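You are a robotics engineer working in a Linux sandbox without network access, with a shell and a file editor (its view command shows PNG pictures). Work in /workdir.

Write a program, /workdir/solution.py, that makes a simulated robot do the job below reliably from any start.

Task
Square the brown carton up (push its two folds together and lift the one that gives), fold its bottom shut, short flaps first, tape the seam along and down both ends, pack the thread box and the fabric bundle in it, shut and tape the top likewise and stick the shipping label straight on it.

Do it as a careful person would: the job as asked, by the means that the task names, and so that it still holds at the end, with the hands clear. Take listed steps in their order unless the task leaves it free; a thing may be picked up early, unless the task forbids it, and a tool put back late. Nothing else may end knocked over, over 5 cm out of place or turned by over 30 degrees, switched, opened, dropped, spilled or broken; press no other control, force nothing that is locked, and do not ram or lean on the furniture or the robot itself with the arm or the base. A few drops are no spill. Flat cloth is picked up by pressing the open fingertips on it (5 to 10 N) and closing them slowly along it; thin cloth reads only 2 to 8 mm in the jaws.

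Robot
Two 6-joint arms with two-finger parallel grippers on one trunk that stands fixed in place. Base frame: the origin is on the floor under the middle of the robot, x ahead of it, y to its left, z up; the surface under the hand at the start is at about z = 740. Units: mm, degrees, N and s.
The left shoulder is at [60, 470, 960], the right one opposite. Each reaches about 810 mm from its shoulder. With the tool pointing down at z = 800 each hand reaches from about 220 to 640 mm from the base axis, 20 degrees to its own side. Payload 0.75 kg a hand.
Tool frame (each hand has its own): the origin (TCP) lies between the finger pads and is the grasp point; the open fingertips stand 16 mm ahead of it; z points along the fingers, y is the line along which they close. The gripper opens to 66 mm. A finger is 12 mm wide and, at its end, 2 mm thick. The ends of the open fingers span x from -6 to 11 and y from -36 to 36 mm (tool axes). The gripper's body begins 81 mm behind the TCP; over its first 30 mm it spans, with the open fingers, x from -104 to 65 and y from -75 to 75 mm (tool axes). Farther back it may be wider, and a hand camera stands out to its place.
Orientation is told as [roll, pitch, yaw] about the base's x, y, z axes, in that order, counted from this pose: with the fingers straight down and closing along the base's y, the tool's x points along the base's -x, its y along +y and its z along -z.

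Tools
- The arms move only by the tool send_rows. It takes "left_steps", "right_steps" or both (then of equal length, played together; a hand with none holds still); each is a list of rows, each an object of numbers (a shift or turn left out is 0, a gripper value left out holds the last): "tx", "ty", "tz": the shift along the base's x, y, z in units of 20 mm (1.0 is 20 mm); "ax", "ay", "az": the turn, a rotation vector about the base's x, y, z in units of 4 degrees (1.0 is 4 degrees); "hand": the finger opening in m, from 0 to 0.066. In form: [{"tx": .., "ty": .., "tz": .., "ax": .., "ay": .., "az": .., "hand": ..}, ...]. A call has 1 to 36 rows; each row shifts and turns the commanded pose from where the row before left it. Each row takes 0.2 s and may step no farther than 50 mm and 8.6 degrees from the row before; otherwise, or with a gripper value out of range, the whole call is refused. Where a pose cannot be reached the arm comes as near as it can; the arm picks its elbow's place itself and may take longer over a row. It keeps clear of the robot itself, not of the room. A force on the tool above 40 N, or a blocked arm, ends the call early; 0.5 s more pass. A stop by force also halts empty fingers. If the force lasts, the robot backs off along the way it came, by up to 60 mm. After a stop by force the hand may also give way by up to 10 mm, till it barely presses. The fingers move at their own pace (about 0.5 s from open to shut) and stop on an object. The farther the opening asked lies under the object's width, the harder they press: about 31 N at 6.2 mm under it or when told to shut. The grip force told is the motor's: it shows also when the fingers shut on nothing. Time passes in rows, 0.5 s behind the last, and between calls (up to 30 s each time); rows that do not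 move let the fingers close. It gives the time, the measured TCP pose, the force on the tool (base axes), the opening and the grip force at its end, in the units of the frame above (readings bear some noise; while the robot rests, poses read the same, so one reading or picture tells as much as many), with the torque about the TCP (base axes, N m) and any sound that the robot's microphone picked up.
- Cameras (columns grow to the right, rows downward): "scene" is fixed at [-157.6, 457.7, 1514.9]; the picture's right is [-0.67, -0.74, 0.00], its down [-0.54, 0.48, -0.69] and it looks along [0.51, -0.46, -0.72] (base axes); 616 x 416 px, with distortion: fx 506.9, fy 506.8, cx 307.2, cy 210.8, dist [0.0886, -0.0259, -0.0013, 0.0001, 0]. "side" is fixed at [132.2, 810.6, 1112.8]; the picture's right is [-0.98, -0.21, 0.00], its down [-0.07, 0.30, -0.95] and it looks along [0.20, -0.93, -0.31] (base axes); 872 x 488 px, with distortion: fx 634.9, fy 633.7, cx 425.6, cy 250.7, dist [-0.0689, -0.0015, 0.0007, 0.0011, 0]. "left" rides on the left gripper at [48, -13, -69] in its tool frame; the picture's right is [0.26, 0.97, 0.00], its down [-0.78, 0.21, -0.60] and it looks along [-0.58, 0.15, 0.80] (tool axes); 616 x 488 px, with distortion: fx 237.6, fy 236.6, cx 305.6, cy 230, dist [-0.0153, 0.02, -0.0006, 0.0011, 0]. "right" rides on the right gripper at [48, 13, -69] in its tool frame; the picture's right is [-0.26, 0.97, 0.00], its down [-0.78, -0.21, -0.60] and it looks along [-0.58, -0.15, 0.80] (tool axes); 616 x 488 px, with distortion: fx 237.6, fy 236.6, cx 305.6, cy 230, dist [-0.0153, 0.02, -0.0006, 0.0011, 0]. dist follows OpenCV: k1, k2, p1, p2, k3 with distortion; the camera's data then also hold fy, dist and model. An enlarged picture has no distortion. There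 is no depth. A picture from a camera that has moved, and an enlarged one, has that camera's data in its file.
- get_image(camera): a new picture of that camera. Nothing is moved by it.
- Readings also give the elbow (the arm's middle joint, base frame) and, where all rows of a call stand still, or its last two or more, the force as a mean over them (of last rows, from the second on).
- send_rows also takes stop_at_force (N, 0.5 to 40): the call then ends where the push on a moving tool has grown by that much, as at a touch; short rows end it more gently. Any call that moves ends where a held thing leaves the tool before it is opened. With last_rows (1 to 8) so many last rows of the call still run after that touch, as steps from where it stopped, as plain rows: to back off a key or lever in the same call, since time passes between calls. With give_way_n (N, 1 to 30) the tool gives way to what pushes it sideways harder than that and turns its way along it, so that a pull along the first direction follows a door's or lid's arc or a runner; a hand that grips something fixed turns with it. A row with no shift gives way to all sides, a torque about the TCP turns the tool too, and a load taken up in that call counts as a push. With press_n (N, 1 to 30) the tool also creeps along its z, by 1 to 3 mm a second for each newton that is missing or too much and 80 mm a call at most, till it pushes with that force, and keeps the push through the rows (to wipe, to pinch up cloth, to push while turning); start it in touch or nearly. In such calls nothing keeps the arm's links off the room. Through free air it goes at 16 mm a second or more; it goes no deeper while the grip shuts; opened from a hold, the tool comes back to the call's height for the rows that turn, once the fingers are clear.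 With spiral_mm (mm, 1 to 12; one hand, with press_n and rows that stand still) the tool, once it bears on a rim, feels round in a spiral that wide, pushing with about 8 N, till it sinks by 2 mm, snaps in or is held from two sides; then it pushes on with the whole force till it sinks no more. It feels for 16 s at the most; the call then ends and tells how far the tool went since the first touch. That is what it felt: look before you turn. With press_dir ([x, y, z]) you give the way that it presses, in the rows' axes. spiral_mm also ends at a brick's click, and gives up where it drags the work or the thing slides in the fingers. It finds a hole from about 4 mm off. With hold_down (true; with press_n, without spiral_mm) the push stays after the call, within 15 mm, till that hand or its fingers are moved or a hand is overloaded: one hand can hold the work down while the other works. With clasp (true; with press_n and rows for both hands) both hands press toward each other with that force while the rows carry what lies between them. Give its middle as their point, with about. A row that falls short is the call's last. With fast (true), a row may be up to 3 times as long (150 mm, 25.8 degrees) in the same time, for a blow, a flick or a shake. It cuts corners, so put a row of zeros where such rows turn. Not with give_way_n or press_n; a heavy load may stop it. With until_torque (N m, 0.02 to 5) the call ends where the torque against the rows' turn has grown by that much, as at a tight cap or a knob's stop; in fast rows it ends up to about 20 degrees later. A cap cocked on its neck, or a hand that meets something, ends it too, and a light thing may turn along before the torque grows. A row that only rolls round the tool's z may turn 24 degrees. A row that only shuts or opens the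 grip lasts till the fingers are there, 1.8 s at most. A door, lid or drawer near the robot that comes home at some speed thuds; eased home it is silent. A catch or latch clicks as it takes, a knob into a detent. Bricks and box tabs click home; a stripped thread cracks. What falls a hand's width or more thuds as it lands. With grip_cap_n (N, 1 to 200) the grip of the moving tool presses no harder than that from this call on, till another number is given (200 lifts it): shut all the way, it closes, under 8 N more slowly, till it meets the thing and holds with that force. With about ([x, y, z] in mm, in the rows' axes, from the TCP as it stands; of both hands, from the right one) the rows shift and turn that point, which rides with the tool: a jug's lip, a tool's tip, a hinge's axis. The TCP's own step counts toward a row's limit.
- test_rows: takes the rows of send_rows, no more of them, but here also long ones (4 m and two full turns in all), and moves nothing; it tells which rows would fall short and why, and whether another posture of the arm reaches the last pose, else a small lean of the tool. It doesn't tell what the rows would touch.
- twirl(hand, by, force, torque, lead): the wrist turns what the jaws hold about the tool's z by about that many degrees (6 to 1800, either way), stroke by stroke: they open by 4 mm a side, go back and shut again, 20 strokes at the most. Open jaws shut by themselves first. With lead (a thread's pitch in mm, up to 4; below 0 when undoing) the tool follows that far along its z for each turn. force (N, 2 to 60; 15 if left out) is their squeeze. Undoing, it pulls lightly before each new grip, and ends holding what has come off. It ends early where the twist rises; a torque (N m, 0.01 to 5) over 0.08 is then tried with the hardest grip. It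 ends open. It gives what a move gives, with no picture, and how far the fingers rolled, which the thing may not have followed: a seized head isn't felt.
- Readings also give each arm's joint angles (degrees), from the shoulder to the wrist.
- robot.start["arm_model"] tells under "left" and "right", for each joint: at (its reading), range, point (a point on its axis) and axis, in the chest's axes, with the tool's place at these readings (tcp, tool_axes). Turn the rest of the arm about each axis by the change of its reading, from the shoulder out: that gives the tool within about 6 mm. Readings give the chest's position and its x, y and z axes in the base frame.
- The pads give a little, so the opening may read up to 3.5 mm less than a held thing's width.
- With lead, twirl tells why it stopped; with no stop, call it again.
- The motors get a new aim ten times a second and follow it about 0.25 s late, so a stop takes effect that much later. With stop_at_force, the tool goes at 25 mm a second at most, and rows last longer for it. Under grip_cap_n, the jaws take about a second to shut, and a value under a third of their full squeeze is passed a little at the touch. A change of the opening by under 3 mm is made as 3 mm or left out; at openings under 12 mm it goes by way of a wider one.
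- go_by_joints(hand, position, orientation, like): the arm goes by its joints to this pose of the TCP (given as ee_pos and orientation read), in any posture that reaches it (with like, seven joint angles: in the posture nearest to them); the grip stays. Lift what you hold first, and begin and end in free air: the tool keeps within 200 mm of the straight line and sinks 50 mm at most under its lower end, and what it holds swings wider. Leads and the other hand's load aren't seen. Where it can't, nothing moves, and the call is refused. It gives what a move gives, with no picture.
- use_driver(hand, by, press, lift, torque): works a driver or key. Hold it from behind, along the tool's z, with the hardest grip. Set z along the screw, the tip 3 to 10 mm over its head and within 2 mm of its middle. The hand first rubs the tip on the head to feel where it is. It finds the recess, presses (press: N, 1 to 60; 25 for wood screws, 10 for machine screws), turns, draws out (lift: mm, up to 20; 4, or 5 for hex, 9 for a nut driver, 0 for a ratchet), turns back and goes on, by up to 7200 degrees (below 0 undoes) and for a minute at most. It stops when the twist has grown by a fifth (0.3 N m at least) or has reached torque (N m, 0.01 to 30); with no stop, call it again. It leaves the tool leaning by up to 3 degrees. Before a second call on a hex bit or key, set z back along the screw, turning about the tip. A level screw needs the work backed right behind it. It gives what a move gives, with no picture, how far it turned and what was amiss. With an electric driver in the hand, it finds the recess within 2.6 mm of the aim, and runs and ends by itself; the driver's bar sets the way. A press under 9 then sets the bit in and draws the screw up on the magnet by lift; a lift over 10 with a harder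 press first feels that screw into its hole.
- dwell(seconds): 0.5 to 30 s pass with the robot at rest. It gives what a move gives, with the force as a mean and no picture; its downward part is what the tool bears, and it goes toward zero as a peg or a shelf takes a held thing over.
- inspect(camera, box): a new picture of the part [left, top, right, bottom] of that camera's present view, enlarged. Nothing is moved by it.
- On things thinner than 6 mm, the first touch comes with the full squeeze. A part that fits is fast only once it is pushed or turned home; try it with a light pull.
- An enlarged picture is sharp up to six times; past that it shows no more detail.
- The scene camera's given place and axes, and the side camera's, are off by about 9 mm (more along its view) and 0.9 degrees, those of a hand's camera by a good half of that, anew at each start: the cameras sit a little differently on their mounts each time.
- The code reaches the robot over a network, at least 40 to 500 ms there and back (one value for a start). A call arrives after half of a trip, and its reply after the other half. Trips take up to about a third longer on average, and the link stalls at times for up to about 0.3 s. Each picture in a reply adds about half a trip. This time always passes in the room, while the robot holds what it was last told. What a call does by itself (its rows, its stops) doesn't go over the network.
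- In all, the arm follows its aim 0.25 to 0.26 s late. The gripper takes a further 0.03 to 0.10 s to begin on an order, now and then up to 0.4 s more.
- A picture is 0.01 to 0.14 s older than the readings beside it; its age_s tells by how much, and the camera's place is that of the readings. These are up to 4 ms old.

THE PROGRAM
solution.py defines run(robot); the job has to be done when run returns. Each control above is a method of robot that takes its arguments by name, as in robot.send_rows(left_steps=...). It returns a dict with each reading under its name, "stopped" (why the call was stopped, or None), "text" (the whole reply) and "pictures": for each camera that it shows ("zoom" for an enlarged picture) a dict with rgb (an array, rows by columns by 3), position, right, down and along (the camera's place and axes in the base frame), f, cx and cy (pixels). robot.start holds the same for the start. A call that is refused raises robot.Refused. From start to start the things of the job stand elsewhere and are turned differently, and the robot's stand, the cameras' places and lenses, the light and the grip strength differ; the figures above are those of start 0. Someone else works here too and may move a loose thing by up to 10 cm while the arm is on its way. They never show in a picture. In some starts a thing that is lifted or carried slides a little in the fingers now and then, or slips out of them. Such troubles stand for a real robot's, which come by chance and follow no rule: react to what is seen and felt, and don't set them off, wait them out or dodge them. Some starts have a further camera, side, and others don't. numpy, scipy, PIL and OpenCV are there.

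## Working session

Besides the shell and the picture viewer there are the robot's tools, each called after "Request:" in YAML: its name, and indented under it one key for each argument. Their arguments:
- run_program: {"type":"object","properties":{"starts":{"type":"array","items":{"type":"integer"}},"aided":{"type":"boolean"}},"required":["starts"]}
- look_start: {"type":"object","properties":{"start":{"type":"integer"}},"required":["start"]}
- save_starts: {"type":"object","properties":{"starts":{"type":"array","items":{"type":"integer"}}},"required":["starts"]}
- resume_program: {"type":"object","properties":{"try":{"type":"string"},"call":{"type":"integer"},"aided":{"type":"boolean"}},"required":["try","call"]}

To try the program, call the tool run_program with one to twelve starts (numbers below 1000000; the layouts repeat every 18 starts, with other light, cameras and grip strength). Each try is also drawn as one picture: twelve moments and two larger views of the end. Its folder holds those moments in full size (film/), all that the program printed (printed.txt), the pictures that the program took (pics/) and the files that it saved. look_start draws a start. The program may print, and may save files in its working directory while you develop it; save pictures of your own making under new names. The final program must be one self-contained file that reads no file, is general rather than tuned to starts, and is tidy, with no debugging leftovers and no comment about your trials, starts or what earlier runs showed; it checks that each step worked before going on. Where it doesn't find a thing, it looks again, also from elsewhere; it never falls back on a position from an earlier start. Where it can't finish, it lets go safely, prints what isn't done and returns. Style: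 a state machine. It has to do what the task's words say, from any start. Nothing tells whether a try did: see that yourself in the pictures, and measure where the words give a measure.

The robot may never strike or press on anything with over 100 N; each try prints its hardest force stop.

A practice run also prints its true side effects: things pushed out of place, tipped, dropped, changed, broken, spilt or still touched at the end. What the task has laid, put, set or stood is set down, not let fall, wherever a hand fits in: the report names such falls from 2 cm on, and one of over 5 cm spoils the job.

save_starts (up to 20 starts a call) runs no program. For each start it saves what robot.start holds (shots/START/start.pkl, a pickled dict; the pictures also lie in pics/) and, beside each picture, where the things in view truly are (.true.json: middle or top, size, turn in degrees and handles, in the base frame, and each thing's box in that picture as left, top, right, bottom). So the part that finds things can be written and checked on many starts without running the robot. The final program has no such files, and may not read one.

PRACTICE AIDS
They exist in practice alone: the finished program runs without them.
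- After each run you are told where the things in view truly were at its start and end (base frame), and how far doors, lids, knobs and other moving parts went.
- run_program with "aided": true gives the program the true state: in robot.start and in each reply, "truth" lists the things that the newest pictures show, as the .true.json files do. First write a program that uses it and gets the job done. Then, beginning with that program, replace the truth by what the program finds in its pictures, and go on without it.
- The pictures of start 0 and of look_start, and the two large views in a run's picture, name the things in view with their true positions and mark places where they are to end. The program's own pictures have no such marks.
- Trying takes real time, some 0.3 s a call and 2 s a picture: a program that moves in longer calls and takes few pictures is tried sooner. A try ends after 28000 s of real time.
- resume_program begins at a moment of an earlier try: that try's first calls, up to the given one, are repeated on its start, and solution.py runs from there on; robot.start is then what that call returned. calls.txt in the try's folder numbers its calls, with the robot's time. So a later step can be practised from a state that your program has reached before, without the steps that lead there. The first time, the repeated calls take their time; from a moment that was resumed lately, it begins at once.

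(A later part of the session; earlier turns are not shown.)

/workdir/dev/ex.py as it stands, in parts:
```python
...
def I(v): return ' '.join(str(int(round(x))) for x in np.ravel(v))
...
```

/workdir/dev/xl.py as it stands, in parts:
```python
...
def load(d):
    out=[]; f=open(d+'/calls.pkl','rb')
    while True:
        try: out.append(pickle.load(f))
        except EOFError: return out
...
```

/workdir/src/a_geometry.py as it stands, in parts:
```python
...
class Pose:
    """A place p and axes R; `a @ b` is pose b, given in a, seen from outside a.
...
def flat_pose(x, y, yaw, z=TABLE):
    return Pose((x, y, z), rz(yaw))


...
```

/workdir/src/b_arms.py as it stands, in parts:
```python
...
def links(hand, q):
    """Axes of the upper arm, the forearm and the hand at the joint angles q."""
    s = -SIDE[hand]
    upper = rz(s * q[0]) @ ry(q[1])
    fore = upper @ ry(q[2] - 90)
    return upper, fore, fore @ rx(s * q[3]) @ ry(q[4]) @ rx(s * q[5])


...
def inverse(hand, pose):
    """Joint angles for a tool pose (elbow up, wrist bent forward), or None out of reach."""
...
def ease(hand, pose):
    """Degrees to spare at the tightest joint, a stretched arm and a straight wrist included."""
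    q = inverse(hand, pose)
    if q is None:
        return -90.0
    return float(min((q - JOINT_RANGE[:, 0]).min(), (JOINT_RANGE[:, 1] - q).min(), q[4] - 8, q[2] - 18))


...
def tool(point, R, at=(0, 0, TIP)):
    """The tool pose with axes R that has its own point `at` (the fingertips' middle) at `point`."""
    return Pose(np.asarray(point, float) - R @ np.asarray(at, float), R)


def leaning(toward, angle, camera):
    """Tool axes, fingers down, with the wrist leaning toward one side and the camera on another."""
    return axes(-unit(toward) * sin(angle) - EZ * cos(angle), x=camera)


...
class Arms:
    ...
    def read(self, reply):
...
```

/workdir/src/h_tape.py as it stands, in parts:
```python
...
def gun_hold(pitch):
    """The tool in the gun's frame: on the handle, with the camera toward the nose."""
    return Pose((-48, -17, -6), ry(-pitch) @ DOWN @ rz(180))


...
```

```bash
cd /workdir; cat src/g_shut.py src/h_tape.py dev/ex.py dev/te.py dev/gx.py dev/last.sh
```

```text
# ---------------------------------------------------------------- shutting an end

def work_place(height):
    """Where the standing carton is in easy reach of both hands and of the tape gun."""
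    return flat_pose(410, -40, -25, height)


def long_flap_pinch(hand, angle):
    """A hand's hold on the upper edge of the long flap on its side."""
    x, tilt = {"left": (-35, 35), "right": (20, 0)}[hand]
    upright = Pose((x, SIDE[hand] * (HALF[1] + CARD / 2), 57), axes((sin(tilt), 0, -cos(tilt)), x=-EX))
    return flap(hand, angle) @ flap(hand, 0).inv() @ upright


def place_carton(job):
    """Carries the open carton to the work place by its long flaps and bends the right one out of the way."""
    arms = job.arms
    box, angles = job.eyes.carton()
    splay = {"left": -10, "right": -14}
    holds = {h: long_flap_pinch(h, min(splay[h], angles[h])) for h in HANDS}
    astride = {h: box @ Pose(long_flap_pinch(h, angles[h]).p, holds[h].R) for h in HANDS}
    above = {h: p.shifted(60 * EZ) for h, p in astride.items()}
    job.must(arms.swing(above, grips=dict.fromkeys(HANDS, WIDE)), "could not get over the long flaps")
    arms.settle(HANDS)
    job.note("above")
    job.must(arms.move({h: [astride[h], box @ holds[h]] for h in HANDS}, step=10), "met something at the long flaps")
    arms.grip(dict.fromkeys(HANDS, 0), rows=5)
    job.note("pinched")
    job.must(min(arms.opening.values()) > 1, "missed a long flap")
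    goal = work_place(box.p[2])
    way = [box.toward(goal, s).shifted(12 * EZ) for s in np.linspace(0, 1, 8)] + [goal.shifted(-3 * EZ)]
    job.must(arms.move({h: [p @ holds[h] for p in way] for h in HANDS}, step=14, spin=4), "could not carry the carton")
    job.note("carried")
    bent = [goal.shifted(-6 * EZ) @ long_flap_pinch("right", a) for a in range(-20, -80, -5)]
    job.must(arms.move({"right": bent}), "could not bend the right flap out")
    job.robot.dwell(seconds=1.5)
    job.note("bent")
    arms.move({"right": [goal @ long_flap_pinch("right", a) for a in (-65, -55, -45, -35)]})
    arms.grip(dict.fromkeys(HANDS, 50))
    arms.shift({h: -50 * arms.at[h].R[:, 2] + 20 * EZ for h in HANDS})
    return fold_short_flaps


def short_flap_push(hand, angle):
    """Shut fingers on the outer face of a short flap: the left hand's on the near one, the right's on the far."""
    name, across, lean, roll = {"left": ("near", 5, (0.32, 0.09), 30), "right": ("far", 30, (-0.1, 0.53), -115)}[hand]
    spot = flap(name, angle)((0, CARD, 60)) + across * EY
    return tool(spot, axes((*lean, -1), x=rz(roll) @ EX), (2, 0, TIP))


def fold_short_flaps(job):
    """Bends both short flaps well past level, so that they stay nearly shut by themselves."""
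    arms = job.arms
    box, angles = job.eyes.carton()
    first = {"left": angles["near"] - 25, "right": angles["far"] - 25}
    deepest = 138 if job.end == "bottom" else 124
    outside = {h: box @ short_flap_push(h, first[h]) for h in HANDS}
    arms.swing({h: p.shifted(box.R @ (0, 85 * SIDE[h], 42)) for h, p in outside.items()}, grips=dict.fromkeys(HANDS, 0))
    arms.settle(HANDS)
    job.note("above")
    job.must(arms.move(outside, step=14), "met something beside the short flaps")
    arms.move({h: [box @ short_flap_push(h, a) for a in np.linspace(first[h], deepest, 16)] for h in HANDS}, step=11)
    job.robot.dwell(seconds=3)
    job.note("deep")
    arms.move({h: [box @ short_flap_push(h, a) for a in (120, 100, 80, 60)] for h in HANDS}, step=14)
    arms.shift({h: -80 * arms.aim[h].R[:, 2] for h in HANDS})
    return fold_long_flaps


def fold_long_flaps(job):
    """The right hand holds the short flaps down until the left flap covers them; then the right flap follows."""
    arms = job.arms
    box, angles = job.eyes.carton()
    job.must(min(angles["near"], angles["far"]) > 55, "the short flaps did not stay down")
    tilt, covered = (80, 75) if job.end == "bottom" else (61, 63)

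    def between(height):
        return box @ tool((0, 13, height), leaning(-EY, 22, -EY))

    def edge(angle, back=0.0):
        return box @ flap("left", angle) @ Pose((-88 - back, CARD / 2, 52), axes((sin(tilt), 0, -cos(tilt)), x=EZ))

    def push(angle):
        aslant = vec(0.63, 0.77, 0)
        return box @ tool(flap("right", angle)((-45, CARD, 55)) + 21 * EY, leaning(-aslant, 20, -aslant))

    first = angles["left"]
    arms.swing({"right": between(95).shifted(box.R @ (0, -25, 0)), "left": edge(first, 70).shifted(70 * EZ)},
               grips=dict.fromkeys(HANDS, WIDE))
    job.must(arms.move({"right": between(40), "left": edge(first, 50)}, step=15), "met something over the flaps")
    arms.settle(HANDS)
    job.note("above")
    job.must(arms.move({"right": between(-24), "left": edge(first)}, step=7), "could not press the short flaps down")
    arms.grip({"left": 0})
    job.note("down")
    job.must(arms.opening["left"] > 1, "missed the left flap")
    job.must(arms.move({"left": [edge(a).shifted(-5 * EZ) for a in np.linspace(first, 55, 12)]}, step=6), "the left flap jams")
    job.note("B55")
    arms.move({"right": [between(20).shifted(box.R @ (0, -20, 0)), between(115).shifted(box.R @ (0, -45, 0))]})
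    beside = push(angles["right"]).shifted(box.R @ (0, -18, 0))
    arms.move({"left": [edge(a).shifted(-6 * EZ) for a in (65, covered)], "right": [beside.shifted(75 * EZ), beside.shifted(60 * EZ)]}, step=15)
    job.note("B75")
    job.must(arms.move({"right": beside}, step=15), "met something beside the right flap")
    job.must(arms.move({"right": [push(a).shifted(-3 * EZ) for a in np.linspace(angles["right"], 90, 13)]}, step=8), "the right flap jams")
    job.note("A90")
    arms.grip({"left": 14})
    arms.move({"left": edge(covered, 50).shifted(8 * EZ), "right": push(90).shifted(-12 * EZ)}, step=10)
    job.note("left out")
    hold = box @ tool((-70, 0, CARD), leaning(-EX, 50, EX), (-4, 0, TIP))
    arms.move({"left": [hold.shifted(box.R @ (-50, 0, 50)), hold.shifted(22 * EZ)]}, step=15, grips={"left": WIDE})
    arms.settle(["left"])
    arms.move({"left": hold.shifted(-12 * EZ)}, step=8)
    arms.shift({"right": box.R @ (0, -40, 70)})
    job.note("held")
    return take_gun
# ---------------------------------------------------------------- taping

def gun_hold(pitch):
    """The tool in the gun's frame: on the handle, with the camera toward the nose."""
    return Pose((-48, -17, -6), ry(-pitch) @ DOWN @ rz(180))


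def rollable(hand, pose, limit=171.0):
    """The pose, rolled just enough about the fingers for the wrist to reach it."""
    roll = inverse(hand, pose)[5]
    return pose @ Pose(R=rz(-SIDE[hand] * (np.clip(roll, -limit, limit) - roll)))


def take_gun(job):
    """Picks the tape gun up; in a light grip it tips, nose down, until its handle rests against the hand."""
    arms = job.arms
    lying = job.eyes.gun_lying()
    job.gun_home = job.gun_home or lying
    grip = rollable("right", lying @ gun_hold(5))
    arms.shift({"right": (0, -60, 40)})
    arms.swing({"right": grip.shifted(170 * EZ)}, grips={"right": 56})
    arms.move({"right": grip.shifted(50 * EZ)})
    arms.settle(["right"])
    job.must(arms.move({"right": grip}, step=9), "met something at the tape gun")
    arms.grip({"right": 0}, rows=7, grip_cap_n=12)
    job.note("gripped")
    job.must(arms.opening["right"] > 15, "missed the tape gun")
    arms.shift({"right": 230 * EZ}, step=14)
    arms.grip({"right": 0}, grip_cap_n=200)
    job.note("up")
    return tape_seam


def tape_seam(job):
    """Rolls the tape up the far end, along the seam and down the near end, and cuts it off."""
    arms = job.arms
    box, _ = job.eyes.carton()
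    hold = Pose((-54, -18, -13), gun_hold(48).R)
    end = HALF[0] + CARD + ROLLER_RADIUS

    def gun(x, z, tilt, y=0.0):
        """The hand's pose with the roller's middle x along the seam and z over the carton's top."""
        return box @ Pose((x, y, z + CARD), ry(tilt) @ NOSE_DOWN) @ Pose(-ROLLER) @ hold

    ready = gun(end + 22, -45, 0, -150)
    upright = ready.turned(turn_of(axes(-EZ, y=ready.R[:, 1]) @ ready.R.T))
    if not job.skip:
        arms.swing({"right": Pose(arms.aim["right"].p, upright.R).shifted(40 * EZ)})
        arms.swing({"right": ready})
    arms.move({"right": gun(end + 22, -45, 0)}, step=15)
    arms.settle(["right"])
    job.note("ready")
    job.must(arms.move({"right": gun(end - 5, -45, 0)}, step=5), "far wall")
    job.note("on far")
    job.must(arms.move({"right": gun(end - 5, -5, 0)}, step=6), "far wall")
    job.note("far top")
    job.must(arms.move({"right": [gun(end - 7, 4, 0), gun(end - 14, 7, 0), gun(70, 6, 0)]}, step=5), "far edge")
    job.note("over")
    job.must(arms.move({"right": gun(-5, 6, -3)}, step=8), "seam")
    job.note("mid")
    side = box @ tool((0, 56, CARD), leaning(EY, 50, EY))
    arms.shift({"left": box.R @ (-30, 20, 45)}, step=12)
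    arms.swing({"left": Pose(box((-80, 130, 80)), arms.aim["left"].toward(side, 0.5).R)})
    arms.swing({"left": side.shifted(box.R @ (0, 25, 45))})
    arms.move({"left": side.shifted(20 * EZ)})
    arms.settle(["left"])
    arms.move({"left": side.shifted(-14 * EZ)}, step=8)
    job.note("side")
    job.must(arms.move({"right": [gun(-60, 6, -15), gun(14 - end, 6, -35)]}, step=7, spin=3), "seam")
    job.note("edge")
    job.must(arms.move({"right": [gun(7 - end, 4, -42), gun(5 - end, -5, -46), gun(5 - end, -55, -46)]}, step=6, spin=3), "near wall")
    job.note("wall")
    for tilt in (-32, -20, -8):
        job.must(arms.move({"right": gun(5 - end - (-46 - tilt) * -0.35, -55, tilt)}, spin=3), "cut")
        job.note("cut")
    arms.shift({"right": box.R @ (-40, 0, 0)}, step=8)
    job.note("off")
    return None
"""experiment helpers on top of src/"""
import sys,glob,os,pickle,time
sys.path.insert(0,'/workdir/dev')
for f in sorted(glob.glob('/workdir/src/*.py')): exec(compile(open(f).read(),f,'exec'))
import xl
from xl import Rec,log,zoom,brief
np.set_printoptions(precision=1,suppress=True,linewidth=170)
def I(v): return ' '.join(str(int(round(x))) for x in np.ravel(v))
def show(A,tag='',hands=HANDS):
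    t=f"{tag}#{getattr(A.robot,'_n','')}"
    for h in hands: t+=f" | {h[0]} tip {I(A.tip(h))} lead {I(A.lead(h))} F {I(A.force[h])} g{A.opening[h]:.0f}"
    print(t)
def truth(A,tag='',cams=('side',),extra=()):
    T={}
    for c in cams:
        for t in A.robot.get_image(camera=c).get('truth',[]): T[t['name']]=t
    brief({'truth':list(T.values())},'   T '+tag)
    for n,t in T.items():
        if any(e in n for e in extra): print('     ',{k:v for k,v in t.items() if k not in('box','shut_open','moves')})
    return T
def startno(): return int(os.getcwd().split('start')[-1])
def wall(T):
    for n in('left wall','right wall'):
        if 'brown carton '+n in T: return T['brown carton '+n]['now']
    return 180-T['brown carton back wall']['now']
def lean(h,t,x): return axes((0,-SIDE[h]*sin(t),-cos(t)),x=x)
def tube(T):
    """carton pose from truth: x along long side (left wall +), y front->back, z to the top flaps; skew"""
    g=lambda n: vec(*T['brown carton'+n]['centre']) if 'brown carton'+n in T else None
    f,b,l,r=g(''),g(' back wall'),g(' left wall'),g(' right wall')
    c=(f+b)/2 if f is not None and b is not None else (l+r)/2
    y=unit(b-f) if f is not None and b is not None else None
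    x=unit(l-r) if l is not None and r is not None else unit(l-c) if l is not None else unit(c-r)
    z=unit(np.cross(x,y)); return Pose(c,axes(z,x=x))
def tb(A,tag,cams=('scene','side')):
    T={}
    for c in cams:
        for t in A.robot.get_image(camera=c).get('truth',[]): T[t['name']]=t
    s=' '.join(''.join(w[0] for w in n.replace('back','k').split()[2:])+f"={t['now']:.0f}" for n,t in sorted(T.items()) if n.startswith('brown carton') and 'now' in t and (abs(t['now'])>1.5))
    try: B=tube(T); print('   T',tag,'c',I(B.p),'x',I(100*B.R[:,0]),'z',I(100*B.R[:,2]),s); T['B']=B
    except Exception as e: print('   T',tag,s,'nopose')
    return T
def gunpose(A,T,tag=''):
    """gun pose from truth (centre, handle point) and the closing axis; returns it and the tool's pose in it"""
    t=T.get('red tape gun')
    if t is None: print('     no gun'); return None,None
    c=vec(*t['centre']); d=c-vec(*t['handles'][0]); y=-A.at['right'].R[:,1]
    z=unit(np.cross(d,y)); R=axes(z,x=d)@rz(-heading((88,17))); G=Pose(c,R); H=G.inv()@A.at['right']
    print('     gun',tag,'roller',I(G(ROLLER)),'x',I(100*R[:,0]),'z',I(100*R[:,2]),'tilt',t['tilt'],'tcp in gun',I(H.p),'alpha',I(heading((-H.R[2,2],H.R[0,2]))),'twist',I(np.degrees(np.arcsin(H.R[0,1]))))
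    return G,H
_play=Arms.play; _init=Arms.__init__
def _rec_play(s,*a,**k):
    r=_play(s,*a,**k); tp=lambda p:(p.p,p.R,p.push)
    with open('/workdir/dev/aims2.pkl','ab') as f: f.write(pickle.dumps((s.reply['t'],{h:s.at[h].p for h in HANDS},{h:(tp(s.aim[h]),tp(d.told),tp(d.bias),tp(d.give),d.q,d.trend,d.weight,d.weight_at) for h,d in s.drives.items()})))
    return r
def _rec_init(s,robot):
    _init(s,robot); t=robot.start['t']; best=None
    if t>1 and os.path.exists('/workdir/dev/aims2.pkl'):
        f=open('/workdir/dev/aims2.pkl','rb')
        while True:
            try: e=pickle.load(f)
            except Exception: break
            d=max(np.linalg.norm(e[1][h]-s.at[h].p) for h in HANDS); sc=abs(e[0]-t)+d
            if abs(e[0]-t)<12 and d<6 and (best is None or sc<=best[0]): best=(sc,e)
        if best:
            for h,d in s.drives.items():
                v=best[1][2][h]; s.aim[h],d.told,d.bias,d.give=[Pose(*x) for x in v[:4]]; d.q,d.trend=v[4:6]
                if len(v)>6: d.weight,d.weight_at=v[6:8]
        print('aim restored',best and round(best[0],1))
Arms.play=_rec_play; Arms.__init__=_rec_init
exec(compile(open('/workdir/dev/te.py').read(),'te.py','exec'))
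"""truth-based eyes + dev runner"""
class TruthEyes:
    def __init__(s,robot,arms): s.robot,s.arms=robot,arms; s.cams=('scene','side') if 'side' in robot.start.get('pictures',{'side':0}) or robot.start['t']>1 else ('scene',)
    def T(s,cams=None):
        T={}
        for c in cams or s.cams:
            try:
                for t in s.robot.get_image(camera=c).get('truth',[]): T[t['name']]=t
            except s.robot.Refused: s.cams=('scene',)
        s.last=T; return T
    def carton(s,tag='carton',cams=None):
        T=s.T(cams); B=tube(T); end='top' if B.R[2,2]>0 else 'bottom'
        yaw=wrap(B.yaw+45,180)-45
        H=Pose(B.p+(0,0,50.5),rz(yaw)); ang={}
        for n,t in T.items():
            if n.endswith(end+' flap'):
                q=H.inv()(t['pivot']); ang[('left' if q[1]>0 else 'right') if abs(q[1])>40 else ('far' if q[0]>0 else 'near')]=t['now']
        print('   T',tag,I(H.p),'yaw',I(yaw),'tilt',I(np.degrees(np.arccos(abs(B.R[2,2])))),' '.join(f'{k}={v:.0f}' for k,v in sorted(ang.items())),'wall',I(wall(T)))
        for k in FLAPS: ang.setdefault(k,0.)
        return H,ang
    def thing(s,name):
        for c in s.cams+('right','left'):
            T=s.T((c,))
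            if name in T: return T[name]
        import json
        for f in glob.glob(f'/workdir/shots/{startno()%18}/pics/*.true.json'):
            for t in json.load(open(f))['things']:
                if t['name']==name: print('   (layout value for',name+')'); return t
    def gun_lying(s):
        t=s.thing('red tape gun'); return flat_pose(*t['centre'][:2],t['yaw'],769)
    def gun_hold(s):
        G,H=gunpose(s.arms,s.T()); return H
class DevJob:
    def __init__(s,robot,**kw):
        s.robot=robot; s.arms=Arms(robot); s.eyes=TruthEyes(robot,s.arms); s.end='bottom'; s.look=(); s.shots=(); s.__dict__.update(kw)
    def must(s,ok,what):
        if not ok: raise Trouble(what)
    def note(s,tag):
        show(s.arms,tag)
        if s.look is True or tag in s.look:
            try: H,_=s.eyes.carton('',('scene',) if not 15<s.arms.opening['right']<30 else None)
            except Exception as e: H=Pose((410,-40,880)); print('   no carton',e)
            G=None
            if s.arms.opening['right']>15 and s.arms.opening['right']<30 and 'red tape gun' in s.eyes.last:
                G,_=gunpose(s.arms,s.eyes.last); print('       roller in H',I(H.inv()(G(ROLLER))-(0,0,3.5)))
            if tag in s.shots:
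                if G is None: zoom(s.robot,'scene',H.p+(0,0,20),380)
                else: zoom(s.robot,'side',G(ROLLER),220)
def go(robot,first,until,**kw):
    log(); robot=Rec(robot); job=DevJob(robot,**kw); st=globals()[first]
    try:
        while st and st.__name__!=until: print('==',st.__name__,'#',robot._n); st=st(job)
    except Trouble as t: show(job.arms,'TROUBLE '+str(t)); zoom(robot,'scene',(410,-40,880),450)
    except Exception: import traceback; print(traceback.format_exc()[-600:])
    return job
for _n in 'take_gun turn_over pack take_label'.split():
    if _n not in globals(): exec(f'def {_n}(job): return None')
exec(open('/workdir/dev/ex.py').read())
class GX:
    def __init__(s,robot):
        log(); s.robot=Rec(robot); s.job=DevJob(s.robot); s.A=s.job.arms; s.box,_=s.job.eyes.carton(); s.hold=Pose((-54,-18,-13),gun_hold(48).R)
    def P(s,x,z,t,y=0,fx=0,fz=0): return (s.box@Pose((x,y,z+CARD),ry(t)@NOSE_DOWN)@Pose(-ROLLER)@s.hold).pushing(s.box.R@(fx,0,fz),s.box((x,y,z+CARD)))
    def where(s,tag=''):
        T=s.job.eyes.T(('side',)); t=T.get('red tape gun'); h=s.A.reply.get('heard') or ''
        if not t: T=s.job.eyes.T(('scene',)); t=T.get('red tape gun')
        if not t: print(tag,'nogun',h); return
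        c=vec(*t['centre']); d=c-vec(*t['handles'][0]); R=axes(unit(np.cross(d,-s.A.at['right'].R[:,1])),x=d)@rz(-heading((88,17))); G=s.box.inv()@Pose(c,R)
        print(f'{tag}#{s.robot._n} read',I(s.box.inv()((s.A.at['right']@s.hold.inv())(ROLLER))-(0,0,CARD)),'roller',I(G(ROLLER)-(0,0,CARD)),'psi',I(heading((-G.R[2,0],-G.R[0,0]))),'side',I(np.degrees(np.arcsin(G.R[1,0]))),'F',I(s.box.R.T@s.A.force['right']),h)
    def go(s,*pts,step=6,spin=3,tag='',look=True,**k):
        ok=s.A.move({'right':[s.P(*p) for p in pts]},step=step,spin=spin,**k)
        if look: s.where(f'{tag}{pts[-1]}')
        return ok
    def shot(s,p,size=220,cam='side'): zoom(s.robot,cam,s.box(p),size)
_R=Rec.__getattr__
#!/bin/bash
# last.sh [cols width pattern:count ...] prints the newest log and builds /tmp/a.png
d=$(ls -d /workdir/runs/* | tail -1); echo $d; cat $d/log.txt
if [ -n "$1" ]; then c=$1; w=$2; shift 2; f=""; for p in "$@"; do f="$f $(ls $d/pics/*${p%%:*}.png 2>/dev/null | tail -${p##*:})"; done; rm -f /tmp/a.png; python3 /workdir/dev/mont.py $c $w $f 2>/dev/null; fi
```

```bash
cd /workdir; cat runs/052_start0/solution.py; cat runs/052_start0/log.txt; echo; cat runs/048_start0/log.txt; ls runs/048_start0/pics | tail -30; cat dev/xl.py
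```

```text
exec(open('/workdir/dev/gx.py').read())
def run(robot):
    g=GX(robot); A=arms=g.A; box=g.box
    d=A.drives['right']; d.weight,d.weight_at=4.,g.hold.inv()((20,0,0)); d.learn(A.at['right']); A.aim['right']=A.at['right']
    A.shift({'left':(0,0,-10)},step=5); show(A,'',['left'])
    g.go((135,-24,0),look=False); A.settle(['right'])
    for f in(4,6,8,10):
        g.go((120.5,-24,0,0,-f),step=5)
        if 'rip' in A.sounds: break
    g.job.eyes.carton(); g.go((120.5,-10,0,0,-f-1),step=4); g.job.eyes.carton()
    g.go((121,-8,0),(120,8,-8),(100,14,-12),step=5); g.go((98,12,-15,0,0,-10),step=5)
    g.go((0,12,-15,0,-3,-10),step=10)
    side = box @ tool((0, 56, CARD), leaning(EY, 50, EY))
    arms.shift({"left": box.R @ (-30, 20, 55)}, step=12)
    arms.swing({"left": Pose(box((-80, 130, 80)), arms.aim["left"].toward(side, 0.5).R)})
    arms.swing({"left": side.shifted(box.R @ (0, 25, 45))})
    arms.move({"left": side.shifted(20 * EZ)}); arms.settle(["left"]); arms.move({"left": side.pushing(-18 * EZ)}, step=8); show(A,'',['left'])
    g.go((-98,12,-35,0,-3,-10),step=8); g.go((-104,14,-40),(-122,8,-45),(-124,-16,-45),step=5)
    n=len(A.sounds)
    for f in(4,7,9): g.go((-120.5,-18,-45,0,f),step=5)
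    g.go((-120.5,-35,-45,0,9,-2),step=5); g.go((-120.5,-55,-45,0,9,-2),step=5); g.shot((-110,0,-20),160); g.job.eyes.carton()
    for p in[(-123,-55,-45),(-126,-65,-40),(-130,-75,-40),(-134,-85,-40),(-150,-80,-15)]:
        if 'snap' in A.sounds[n:]: break
        g.go(p,step=5)
    g.shot((-110,0,-20),160)
    A.shift({'right':box.R@(-50,0,20)},step=10); A.shift({'right':box.R@(0,-120,100)},step=15); g.shot((0,0,-20),350); g.shot((0,0,-20),330,'scene')
    A.move({'left':side.shifted((0,0,60))}); P=box@tool((150,90,10),leaning((0.3,1,0),55,(0,0,-1))); A.swing({'left':P.shifted((0,0,40))}); robot.get_image(camera='left')
aim restored 1.3
   T carton 420 -36 916 yaw -25 tilt 0 far=90 left=89 near=90 right=90 wall 87
#3 | l tip 356 -14 919 lead -3 2 -18 F 0 0 14 g66
  !! 5 ['stopped in row 3 (right hand): the force on the tool passed its limit at 40 N (the reading']
(120.5, -24, 0, 0, -4)#6 read 121 -4 -51 roller 120 -5 -48 psi 2 side -3 F -13 -16 -13 
(120.5, -24, 0, 0, -6)#8 read 111 11 1 roller 110 10 1 psi 0 side 1 F 21 26 8 
(120.5, -24, 0, 0, -8)#10 read 102 12 3 roller 102 11 3 psi 1 side 2 F 5 3 -7 
(120.5, -24, 0, 0, -10)#12 read 97 13 3 roller 100 11 3 psi 0 side 1 F 23 26 7 
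   T carton 408 -22 924 yaw -20 tilt 4 far=90 left=88 near=90 right=86 wall 87
  !! 15 ['heardrip']
(120.5, -10, 0, 0, -11)#16 read 78 15 23 roller 81 13 22 psi 2 side 2 F -12 -21 -16 rip
   T carton 402 -18 916 yaw -19 tilt 0 far=90 left=83 near=89 right=79 wall 87
(100, 14, -12)#20 read 106 10 42 roller 106 10 41 psi -13 side 2 F 11 21 5 
(98, 12, -15, 0, 0, -10)#22 read 98 0 14 roller 99 -2 13 psi -15 side -1 F 11 24 7 
(0, 12, -15, 0, -3, -10)#24 read 3 -2 18 roller 6 -2 18 psi -16 side -1 F 8 21 6 
#31 | l tip 446 14 924 lead -2 1 -4 F 7 -4 31 g66
(-98, 12, -35, 0, -3, -10)#33 read -121 1 15 roller -118 -5 12 psi -32 side -1 F 4 -10 -8 
(-124, -16, -45)#35 read -115 17 36 roller -111 14 34 psi -49 side 4 F -2 9 8 
(-120.5, -18, -45, 0, 4)#37 read -102 13 33 roller -96 10 32 psi -50 side 2 F -2 8 5 
(-120.5, -18, -45, 0, 7)#39 read -91 10 32 roller -86 8 31 psi -50 side 2 F -3 9 4 
(-120.5, -18, -45, 0, 9)#41 read -82 7 33 roller -78 2 31 psi -51 side 1 F -1 7 3 
(-120.5, -35, -45, 0, 9, -2)#43 read -77 7 25 roller -73 4 23 psi -52 side 1 F -2 9 8 
(-120.5, -55, -45, 0, 9, -2)#45 read -76 5 5 roller -65 0 9 psi -55 side 0 F -3 2 8 
   T carton 302 38 916 yaw -38 tilt 0 far=90 left=90 near=90 right=39 wall 92
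(-123, -55, -45)#51 read -105 9 -2 roller -87 5 9 psi -55 side 2 F 7 -14 0 
(-126, -65, -40)#53 read -110 15 -4 roller -88 8 8 psi -51 side 3 F -7 11 8 
(-130, -75, -40)#55 read -112 19 -7 roller -87 14 9 psi -54 side 4 F -2 5 14 
(-134, -85, -40)#57 read -114 21 -13 roller -82 10 9 psi -57 side 2 F -4 7 15 
(-150, -80, -15)#59 read -120 23 -1 roller -76 9 9 psi -33 side 4 F 0 -1 12 
  !! 62 ['heardsnap']
  !! 69 ['left hand ourow 2 (row 2: the arm is stretched; short by 11.0 mm and 1.0 degrees)']

aim restored 1.3
   T carton 420 -36 916 yaw -25 tilt 0 far=90 left=89 near=90 right=90 wall 87
#3 | l tip 356 -14 919 lead -3 2 -18 F 0 0 14 g66
(113, -45, 0)#6 roller 120 -3 -43 psi 0 side 0 F 19 24 4 
(108, -45, 0)#8 roller 120 -4 -44 psi -1 side -1 F 20 24 4 
(104, -45, 0)#10 roller 120 -5 -44 psi -1 side 0 F 21 24 3 
(100, -45, 0)#12 roller 120 -6 -44 psi -2 side -1 F 20 23 3 
(97, -30, 0)#14 roller 120 -7 -25 psi -3 side 0 F 0 -6 -12 
(97, -14, 0)#16 roller 118 -8 -12 psi -3 side -1 F -11 -22 -17 
   T carton 419 -36 918 yaw -25 tilt 1 far=90 left=90 near=90 right=90 wall 87
(100, 9, -10)#20 roller 102 -3 11 psi -10 side -1 F 12 22 7 
  !! 21 ['heardrip']
(98, -7, -12)#22 roller 102 -1 10 psi -12 side 1 F 10 18 10 rip
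  !! 23 ['heardrip, rip']
(0, -7, -15)#24 roller 8 -1 10 psi -16 side 1 F 6 16 9 rip, rip
#29 | l tip 444 10 926 lead -1 4 -25 F 6 -4 17 g66
  !! 30 ['heardrip, rip, rip']
(-100, -7, -35)#31 roller -89 -2 9 psi -37 side 0 F 7 -14 -5 rip, rip, rip
(-124, 6, -45)#33 roller -125 -5 9 psi -44 side -1 F 8 -16 -9 
(-124, -18, -45)#35 roller -127 -4 -13 psi -44 side 0 F -1 3 2 
(-110, -20, -45)#39 roller -123 -6 -23 psi -42 side -1 F -11 19 -2 
(-102, -22, -45)#41 roller -122 -7 -28 psi -40 side -1 F -12 17 -2 
  !! 42 ['heardsnap, rip, snap']
(-102, -55, -45)#43 roller -121 -7 -34 psi -42 side -2 F -12 7 13 snap, rip, snap
   T carton 420 -36 916 yaw -25 tilt 0 far=90 left=90 near=90 right=90 wall 87
(-122, -55, -45)#49 roller -130 -11 -56 psi -42 side -2 F 8 -15 -7 
219_zoom.json
219_zoom.png
221_side.json
221_side.png
223_side.json
223_side.png
225_side.json
225_side.png
226_side.json
226_side.png
227_zoom.json
227_zoom.png
228_scene.json
228_scene.png
229_side.json
229_side.png
231_side.json
231_side.png
232_side.json
232_side.png
233_zoom.json
233_zoom.png
236_side.json
236_side.png
237_zoom.json
237_zoom.png
238_scene.json
238_scene.png
239_zoom.json
239_zoom.png
"""exploration helpers (dev only)"""
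import numpy as np, cv2, json
from scipy.spatial.transform import Rotation as Rot
np.set_printoptions(precision=1,suppress=True,linewidth=160)
R0=np.diag([-1.,1,-1])
def rpy2R(o): return Rot.from_euler('xyz',o,degrees=True).as_matrix()@R0
def R2rpy(R): return Rot.from_matrix(R@R0).as_euler('xyz',degrees=True)
def rv(v): return Rot.from_rotvec(np.radians(np.array(v,float))).as_matrix()
def unit(v): v=np.array(v,float); return v/np.linalg.norm(v)
def frame(z,y=None,x=None):
    z=unit(z)
    if y is not None:
        y=np.array(y,float); y=unit(y-z*(y@z)); x=np.cross(y,z)
    else:
        x=np.array(x,float); x=unit(x-z*(x@z)); y=np.cross(z,x)
    return np.c_[x,y,z]
class X:
    def __init__(s,robot,cmd=None):
        s.r=robot; s.last=robot.start
        s.cmd={h:[np.array(s.last[h+'_ee_pos'],float),rpy2R(s.last[h+'_orientation'])] for h in('left','right')}
        if cmd: s.cmd=cmd
    def pose(s,h): return np.array(s.last[h+'_ee_pos'],float),rpy2R(s.last[h+'_orientation'])
    def show(s,tag=''):
        o=s.last
        for h in('left','right'):
            print(tag,h[0],'t',o.get('t'),'p',o[h+'_ee_pos'],'cmd',s.cmd[h][0],'o',o[h+'_orientation'],R2rpy(s.cmd[h][1]),'F',o[h+'_ft_force'],'g',o[h+'_grip_width'],o[h+'_grasp_force'],o['stopped'] or '')
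    def rows(s,h,p,R,n,hand=None):
        p0,Ra=s.cmd[h]
        p=p0 if p is None else np.array(p,float); R=Ra if R is None else R
        d=(p-p0)/n/20; w=np.degrees(Rot.from_matrix(R@Ra.T).as_rotvec())/n/4
        row=dict(tx=d[0],ty=d[1],tz=d[2],ax=w[0],ay=w[1],az=w[2])
        row={k:float(v) for k,v in row.items()}
        if hand is not None: row['hand']=hand/1000
        s.cmd[h]=[p,R]
        return [dict(row) for _ in range(n)]
    def need(s,h,p,R,step,turn):
        p0,Ra=s.cmd[h]
        a=0 if p is None else np.linalg.norm(np.array(p)-p0)/step
        b=0 if R is None else np.degrees(Rot.from_matrix(R@Ra.T).magnitude())/turn
        return max(1,int(np.ceil(max(a,b))))
    def move(s,left=None,right=None,step=30,turn=6,n=None,quiet=False,**kw):
        t={h:(tuple(v)+(None,None))[:3] for h,v in(('left',left),('right',right)) if v is not None}
        n=n or max(s.need(h,v[0],v[1],step,turn) for h,v in t.items())
        rows={h:s.rows(h,v[0],v[1],n,v[2]) for h,v in t.items()}
        for i in range(0,n,36):
            s.last=s.r.send_rows(**{h+'_steps':v[i:i+36] for h,v in rows.items()},**kw)
            if s.last['stopped']: break
        if not quiet: s.show()
        return s.last
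    def truth(s,cam='scene',names=None):
        o=s.r.get_image(camera=cam)
        for t in o.get('truth',[]):
            if names is None or any(n in t['name'] for n in names):
                print('   T',t['name'].replace('brown carton','C'),{k:v for k,v in t.items() if k in('centre','top','yaw','tilt','now','pivot')})
        return o
def project(pic,P):
    d=np.atleast_2d(np.array(P,float))-pic['position']
    u=d@pic['right']/(d@pic['along']); v=d@pic['down']/(d@pic['along'])
    if 'dist' in pic:
        k1,k2,p1,p2,k3=pic['dist']; r2=u*u+v*v; g=1+k1*r2+k2*r2*r2+k3*r2**3
        u,v=u*g+2*p1*u*v+p2*(r2+2*u*u), v*g+p1*(r2+2*v*v)+2*p2*u*v
    return np.c_[pic['f']*u+pic['cx'],pic.get('fy',pic['f'])*v+pic['cy']]
def zoom(robot,cam,P,size):
    pic=robot.start['pictures'].get(cam) if cam in('scene','side') else None
    pic=pic or robot.get_image(camera=cam)['pictures'][cam]
    c=project(pic,P)[0]; s=size*pic['f']/((np.array(P)-pic['position'])@pic['along'])
    H,W=pic['rgb'].shape[:2]; sx=s*W/H
    return robot.inspect(camera=cam,box=[int(max(0,c[0]-sx/2)),int(max(0,c[1]-s/2)),int(min(W,c[0]+sx/2)),int(min(H,c[1]+s/2))])
import sys
def log():
    sys.stdout=open('log.txt','w',buffering=1)
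def tip2tcp(tip,R): return np.array(tip,float)-16*R[:,2]
def brief(o,tag=''):
    s=tag
    for t in o.get('truth',[]):
        n=t['name']
        if n=='brown carton': s+=f" C{t['centre']} yaw{t['yaw']} tilt{t['tilt']}"
        elif n.startswith('brown carton') and 'now' in t: s+=' '+''.join(w[0] for w in n.split()[2:])+('K' if 'back' in n else '')+f"={t['now']:.0f}"
    print(s)
import pickle
class Rec:
    """wraps the robot, pickles every call"""
    def __init__(s,r):
        s._r=r; s.start=r.start; s.Refused=r.Refused; s._f=open('calls.pkl','wb'); s._n=0
        s._put('start',{},r.start)
    def _put(s,name,kw,o):
        c={k:v for k,v in o.items() if k!='pictures'}
        c['pictures']={k:{a:b for a,b in p.items() if a!='rgb'} for k,p in o.get('pictures',{}).items()}
        pickle.dump((name,kw,c),s._f); s._f.flush()
    def __getattr__(s,name):
        def f(**kw):
            o=getattr(s._r,name)(**kw); s._n+=1; s._put(name,kw,o)
            w=[str(o.get('stopped'))[:90]]*bool(o.get('stopped'))+[k[:12]+str(v)[:80] for k,v in o.items() if 'out of reach' in k or 'sound' in k or 'heard' in k]
            if w: print('  !!',s._n,w)
            return o
        return f
def load(d):
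    out=[]; f=open(d+'/calls.pkl','rb')
    while True:
        try: out.append(pickle.load(f))
        except EOFError: return out
def _show(s,tag=''):
    o=s.last; t=f"{tag}#{getattr(s.r,'_n','')}"
    for h in('left','right'):
        p=np.array(o[h+'_ee_pos'])
        t+=f" {h[0]} {np.round(p).astype(int)} e{np.round(p-s.cmd[h][0]).astype(int)} F{np.round(o[h+'_ft_force']).astype(int)} g{o[h+'_grip_width']:.0f}"
    print(' '.join(t.split()),o['stopped'] or '',[ (k,v) for k,v in o.items() if 'reach' in k or 'sound' in k or 'heard' in k] or '')
X.show=_show
def _rel(s,left=None,right=None,n=None,step=10,**kw):
    """relative move: (shift, rotvec deg, hand)"""
    t={}
    for h,v in(('left',left),('right',right)):
        if v is None: continue
        v=(tuple(v)+(None,None))[:3]
        t[h]=(s.cmd[h][0]+np.array(v[0] if v[0] is not None else [0,0,0.]), rv(v[1])@s.cmd[h][1] if v[1] is not None else None, v[2])
    return s.move(**t,n=n,step=step,**kw)
X.rel=_rel
def _sync(s,h=None):
    for k in([h] if h else('left','right')): s.cmd[k]=list(s.pose(k))
X.sync=_sync
def loadpic(f):
    p=json.load(open(f[:-4]+'.json'))
    for k in('position','right','down','along','dist'):
        if k in p: p[k]=np.array(p[k],float)
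    p['rgb']=cv2.imread(f)[:,:,::-1].copy(); return p
def rectify(pic,o,ex,ey,xr,yr,res=0.4,grid=20):
    xs=np.arange(xr[0],xr[1],res); ys=np.arange(yr[1],yr[0],-res)
    Xg,Yg=np.meshgrid(xs,ys); P=np.array(o)+Xg[...,None]*np.array(ex)+Yg[...,None]*np.array(ey)
    uv=project(pic,P.reshape(-1,3)).reshape(Xg.shape+(2,)).astype(np.float32)
    im=cv2.remap(pic['rgb'][:,:,::-1].copy(),uv[...,0],uv[...,1],cv2.INTER_CUBIC)
    if grid:
        ov=im.copy()
        for v in range(int(np.ceil(xr[0]/grid)*grid),int(xr[1]),grid):
            c=int((v-xr[0])/res); cv2.line(ov,(c,0),(c,im.shape[0]),(255,255,0),1); cv2.putText(im,str(v),(c+1,10),0,0.35,(0,255,255),1)
        for v in range(int(np.ceil(yr[0]/grid)*grid),int(yr[1]),grid):
            c=int((yr[1]-v)/res); cv2.line(ov,(0,c),(im.shape[1],c),(255,255,0),1); cv2.putText(im,str(v),(1,c-1),0,0.35,(0,255,255),1)
        im=cv2.addWeighted(im,0.75,ov,0.25,0)
    return im
```

```bash
cd /workdir; python3 dev/mont.py 2 700 runs/048_start0/pics/227_zoom.png runs/048_start0/pics/233_zoom.png runs/048_start0/pics/237_zoom.png runs/048_start0/pics/239_zoom.png; cat dev/mont.py
```

```text
#!/usr/bin/env python3
"""mont.py out cols width files..."""
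import sys,cv2,numpy as np,os
def mont(files,cols,w,out='/tmp/a.png'):
    ims=[]
    for f in files:
        im=cv2.imread(f) if isinstance(f,str) else f
        im=cv2.resize(im,(w,int(im.shape[0]*w/im.shape[1])),interpolation=cv2.INTER_AREA if w<im.shape[1] else cv2.INTER_CUBIC)
        if isinstance(f,str): cv2.putText(im,os.path.basename(f)[:-4],(3,14),0,0.5,(0,255,255),1)
        ims.append(im)
    rows=[]
    for i in range(0,len(ims),cols):
        r=ims[i:i+cols]; h=max(x.shape[0] for x in r)
        r=[cv2.copyMakeBorder(x,0,h-x.shape[0],0,0,0) for x in r]
        r=np.hstack(r); r=cv2.copyMakeBorder(r,0,0,0,cols*w-r.shape[1],0); rows.append(r)
    cv2.imwrite(out,np.vstack(rows))
if __name__=='__main__':
    mont(sys.argv[3:],int(sys.argv[1]),int(sys.argv[2]))
```

View /tmp/a.png

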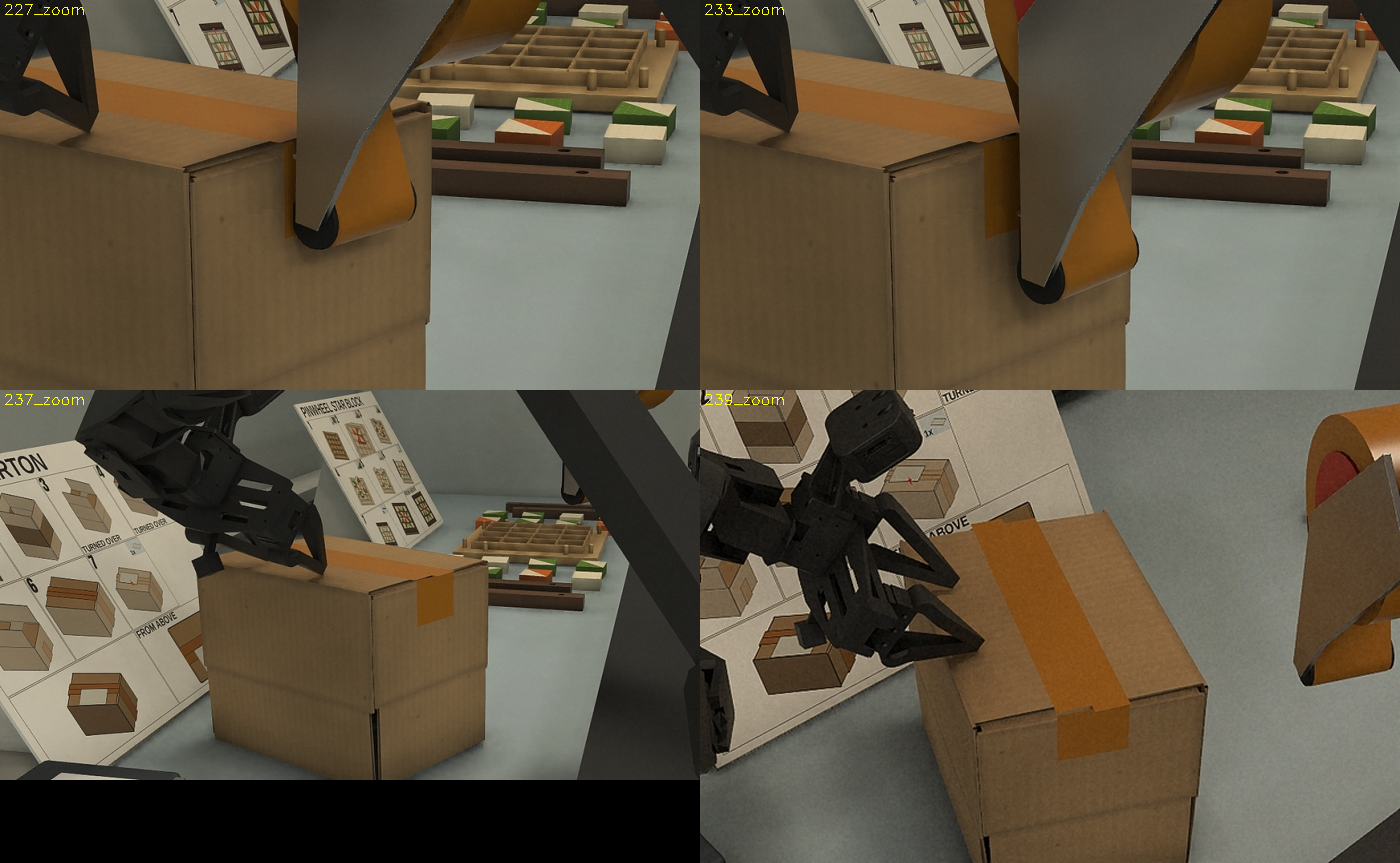

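```bash
cd /workdir
cat > /tmp/fr.py <<'E'
exec(open('/workdir/dev/ex.py').read())
import itertools
def jac(hand,q):
    s=-SIDE[hand]; upper,fore,link=links(hand,q)
    w=WRIST*link[:,0]; e=w+FOREARM*fore[:,0]
    lev=np.array([e+upper@UPPER_ARM]*2+[e]+[w]*3)/1000
    h=np.array([s*EZ,upper[:,1],upper[:,1],s*fore[:,0],(fore@rx(s*q[3]))[:,1],s*link[:,0]])
    return np.c_[np.cross(h,lev),h]   # tau = J @ wrench
if __name__=='__main__':
  rows=[]
  for r in sorted(glob.glob('/workdir/runs/04[1-8]_start*')):
    try: C=xl.load(r)
    except Exception: continue
    for n,kw,o in C:
        if n!='send_rows': continue
        for h in HANDS:
            if h+'_steps' not in kw: continue
            q=np.delete(o[h+'_joint angles'],2); W=np.r_[o[h+'_ft_force'],o[h+'_ft_torque']]
            up,fo,li=links(h,np.r_[0,q[1:]]); load=(up@UPPER_ARM)[0]/300+.55*fo[0,0]+.15*li[0,0]
            rows.append(np.r_[jac(h,q)@W,load,np.linalg.norm(W[:3]),q[2],h=='right',15<o['right_grip_width']<30])
  R=np.array(rows); print(len(R))
  for lo in np.arange(0,2,.25):
    m=(R[:,6]>lo)&(R[:,6]<lo+.25)
    if m.sum()>4: print(round(lo,2),m.sum(),np.percentile(R[m,:6],10,axis=0).round(2),np.percentile(R[m,:6],90,axis=0).round(2),R[m,7].max().round())
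E
sed -i 's/^if __name__/np.set_printoptions(precision=2)\nif __name__/' /tmp/fr.py; python3 /tmp/fr.py
```

```text
550
0.25 5 [-0.19  0.36 -1.44 -0.16 -1.4  -0.03] [0.22 3.46 5.22 0.2  1.7  0.01] 15.0
0.5 43 [-1.62 -1.54 -3.66 -0.64 -2.76 -0.06] [1.19 2.23 2.28 0.89 0.59 0.08] 15.0
0.75 229 [-1.57 -1.76 -3.26 -0.8  -2.32 -0.09] [1.76 2.63 3.81 0.71 2.46 0.08] 17.0
1.0 221 [-1.7  -2.24 -4.51 -0.7  -3.49 -0.06] [2.01 2.99 4.92 0.87 3.26 0.14] 30.0
1.25 52 [-3.03 -2.77 -5.31 -0.97 -5.47 -0.17] [2.41 5.1  6.22 0.65 4.99 0.07] 35.0
```

```bash
cd /workdir; cat > dev/fr.py <<'E'
exec(open('/workdir/dev/ex.py').read())
import itertools
def jac(hand,q):
    s=-SIDE[hand]; upper,fore,link=links(hand,q)
    w=WRIST*link[:,0]; e=w+FOREARM*fore[:,0]
    lev=np.array([e+upper@UPPER_ARM]*2+[e]+[w]*3)/1000
    h=np.array([s*EZ,upper[:,1],upper[:,1],s*fore[:,0],(fore@rx(s*q[3]))[:,1],s*link[:,0]])
    return np.c_[np.cross(h,lev),h]
def worst(h,pose,extra=(0,0,0)):
    q=inverse(h,pose)
    if q is None: return 99
    J=jac(h,q)[:3,:3]; up,fo,li=links(h,np.r_[0,q[1:]]); load=(up@UPPER_ARM)[0]/300+.55*fo[0,0]+.15*li[0,0]
    t=vec(1.6,1+2*load,2+2.4*load)
    return max(np.linalg.norm(np.linalg.solve(J,t*s)+extra) for s in itertools.product((-1,1),repeat=3))
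HOLD=Pose((-54,-18,-13),gun_hold(48).R)
def GP(box,x,z,t,y=0): return box@Pose((x,y,z+CARD),ry(t)@NOSE_DOWN)@Pose(-ROLLER)@HOLD
E
cat > /tmp/f2.py <<'E'
exec(open('/workdir/dev/fr.py').read())
b=flat_pose(420,-36,-25,916.5)
print([round(worst('right',GP(b,*p))) for p in[(120,-44,0),(140,-45,0),(100,10,-12),(0,10,-15),(-100,10,-35),(-120,-30,-45)]],'measured 31 40 25 19 17 22')
for z in(916.5,841):
  for c in[(420,-36,-25),(420,-60,-25),(420,-60,-35),(420,-60,-45),(400,-60,-35),(420,-80,-35),(420,-40,-45),(420,-60,-60)]:
    b=flat_pose(*c,z)
    P=[(135,-18,-15),(120,-18,-15),(0,12,-20),(-110,12,-45),(-120,-50,-45),(-120,-50,-60)]
    L=[b@tool((0,56,CARD),leaning(EY,50,EY)),b@tool((-70,0,CARD),leaning(-EX,50,EX),(-4,0,TIP))]
    print(z,c,'F',I([worst('right',GP(b,*p)) for p in P]),'ease',I([ease('right',GP(b,*p)) for p in P]),'left',I([worst('left',p) for p in L]),I([ease('left',p) for p in L]),'tcp near',I(GP(b,-120,-50,-45).p))
E
python3 /tmp/f2.py
```

```text
[45, 51, 38, 31, 32, 34] measured 31 40 25 19 17 22
916.5 (420, -36, -25) F 37 35 30 35 34 39 ease 40 43 43 49 46 36 left 44 29 25 30 tcp near 212 75 1031
916.5 (420, -60, -25) F 34 33 28 32 31 35 ease 44 43 41 54 50 41 left 49 31 21 32 tcp near 212 51 1031
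916.5 (420, -60, -35) F 31 30 29 43 40 50 ease 40 40 46 40 38 26 left 99 29 -90 20 tcp near 235 86 1031
916.5 (420, -60, -45) F 29 29 32 99 69 99 ease 39 40 48 -90 17 -90 left 99 27 -90 8 tcp near 263 116 1031
916.5 (400, -60, -35) F 29 28 28 42 40 50 ease 39 38 46 40 38 26 left 62 28 14 21 tcp near 215 86 1031
916.5 (420, -80, -35) F 29 29 28 38 36 44 ease 39 39 44 45 42 31 left 99 30 -90 21 tcp near 235 66 1031
916.5 (420, -40, -45) F 30 30 35 99 99 99 ease 41 41 42 -90 -90 -90 left 99 26 -90 6 tcp near 263 136 1031
916.5 (420, -60, -60) F 27 28 39 99 99 99 ease 44 45 36 -90 -90 -90 left 99 27 -90 1 tcp near 314 150 1031
841 (420, -36, -25) F 33 32 28 33 33 39 ease 32 30 29 46 41 30 left 43 30 19 26 tcp near 212 75 956
841 (420, -60, -25) F 31 30 26 30 31 35 ease 30 29 27 48 45 33 left 48 32 16 27 tcp near 212 51 956
841 (420, -60, -35) F 29 28 28 38 38 48 ease 26 26 33 39 34 21 left 77 30 2 16 tcp near 235 86 956
841 (420, -60, -45) F 27 27 30 59 56 99 ease 26 26 41 23 20 -90 left 99 28 -90 5 tcp near 263 116 956
841 (400, -60, -35) F 27 27 27 38 38 48 ease 25 25 33 39 34 20 left 57 29 9 18 tcp near 215 86 956
841 (420, -80, -35) F 28 27 26 35 35 43 ease 25 25 31 43 38 25 left 99 31 -90 17 tcp near 235 66 956
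841 (420, -40, -45) F 29 29 32 92 75 99 ease 28 28 43 6 12 -90 left 99 27 -90 5 tcp near 263 136 956
841 (420, -60, -60) F 26 27 34 99 99 99 ease 32 33 46 -90 -90 -90 left 99 28 -90 -1 tcp near 314 150 956
```

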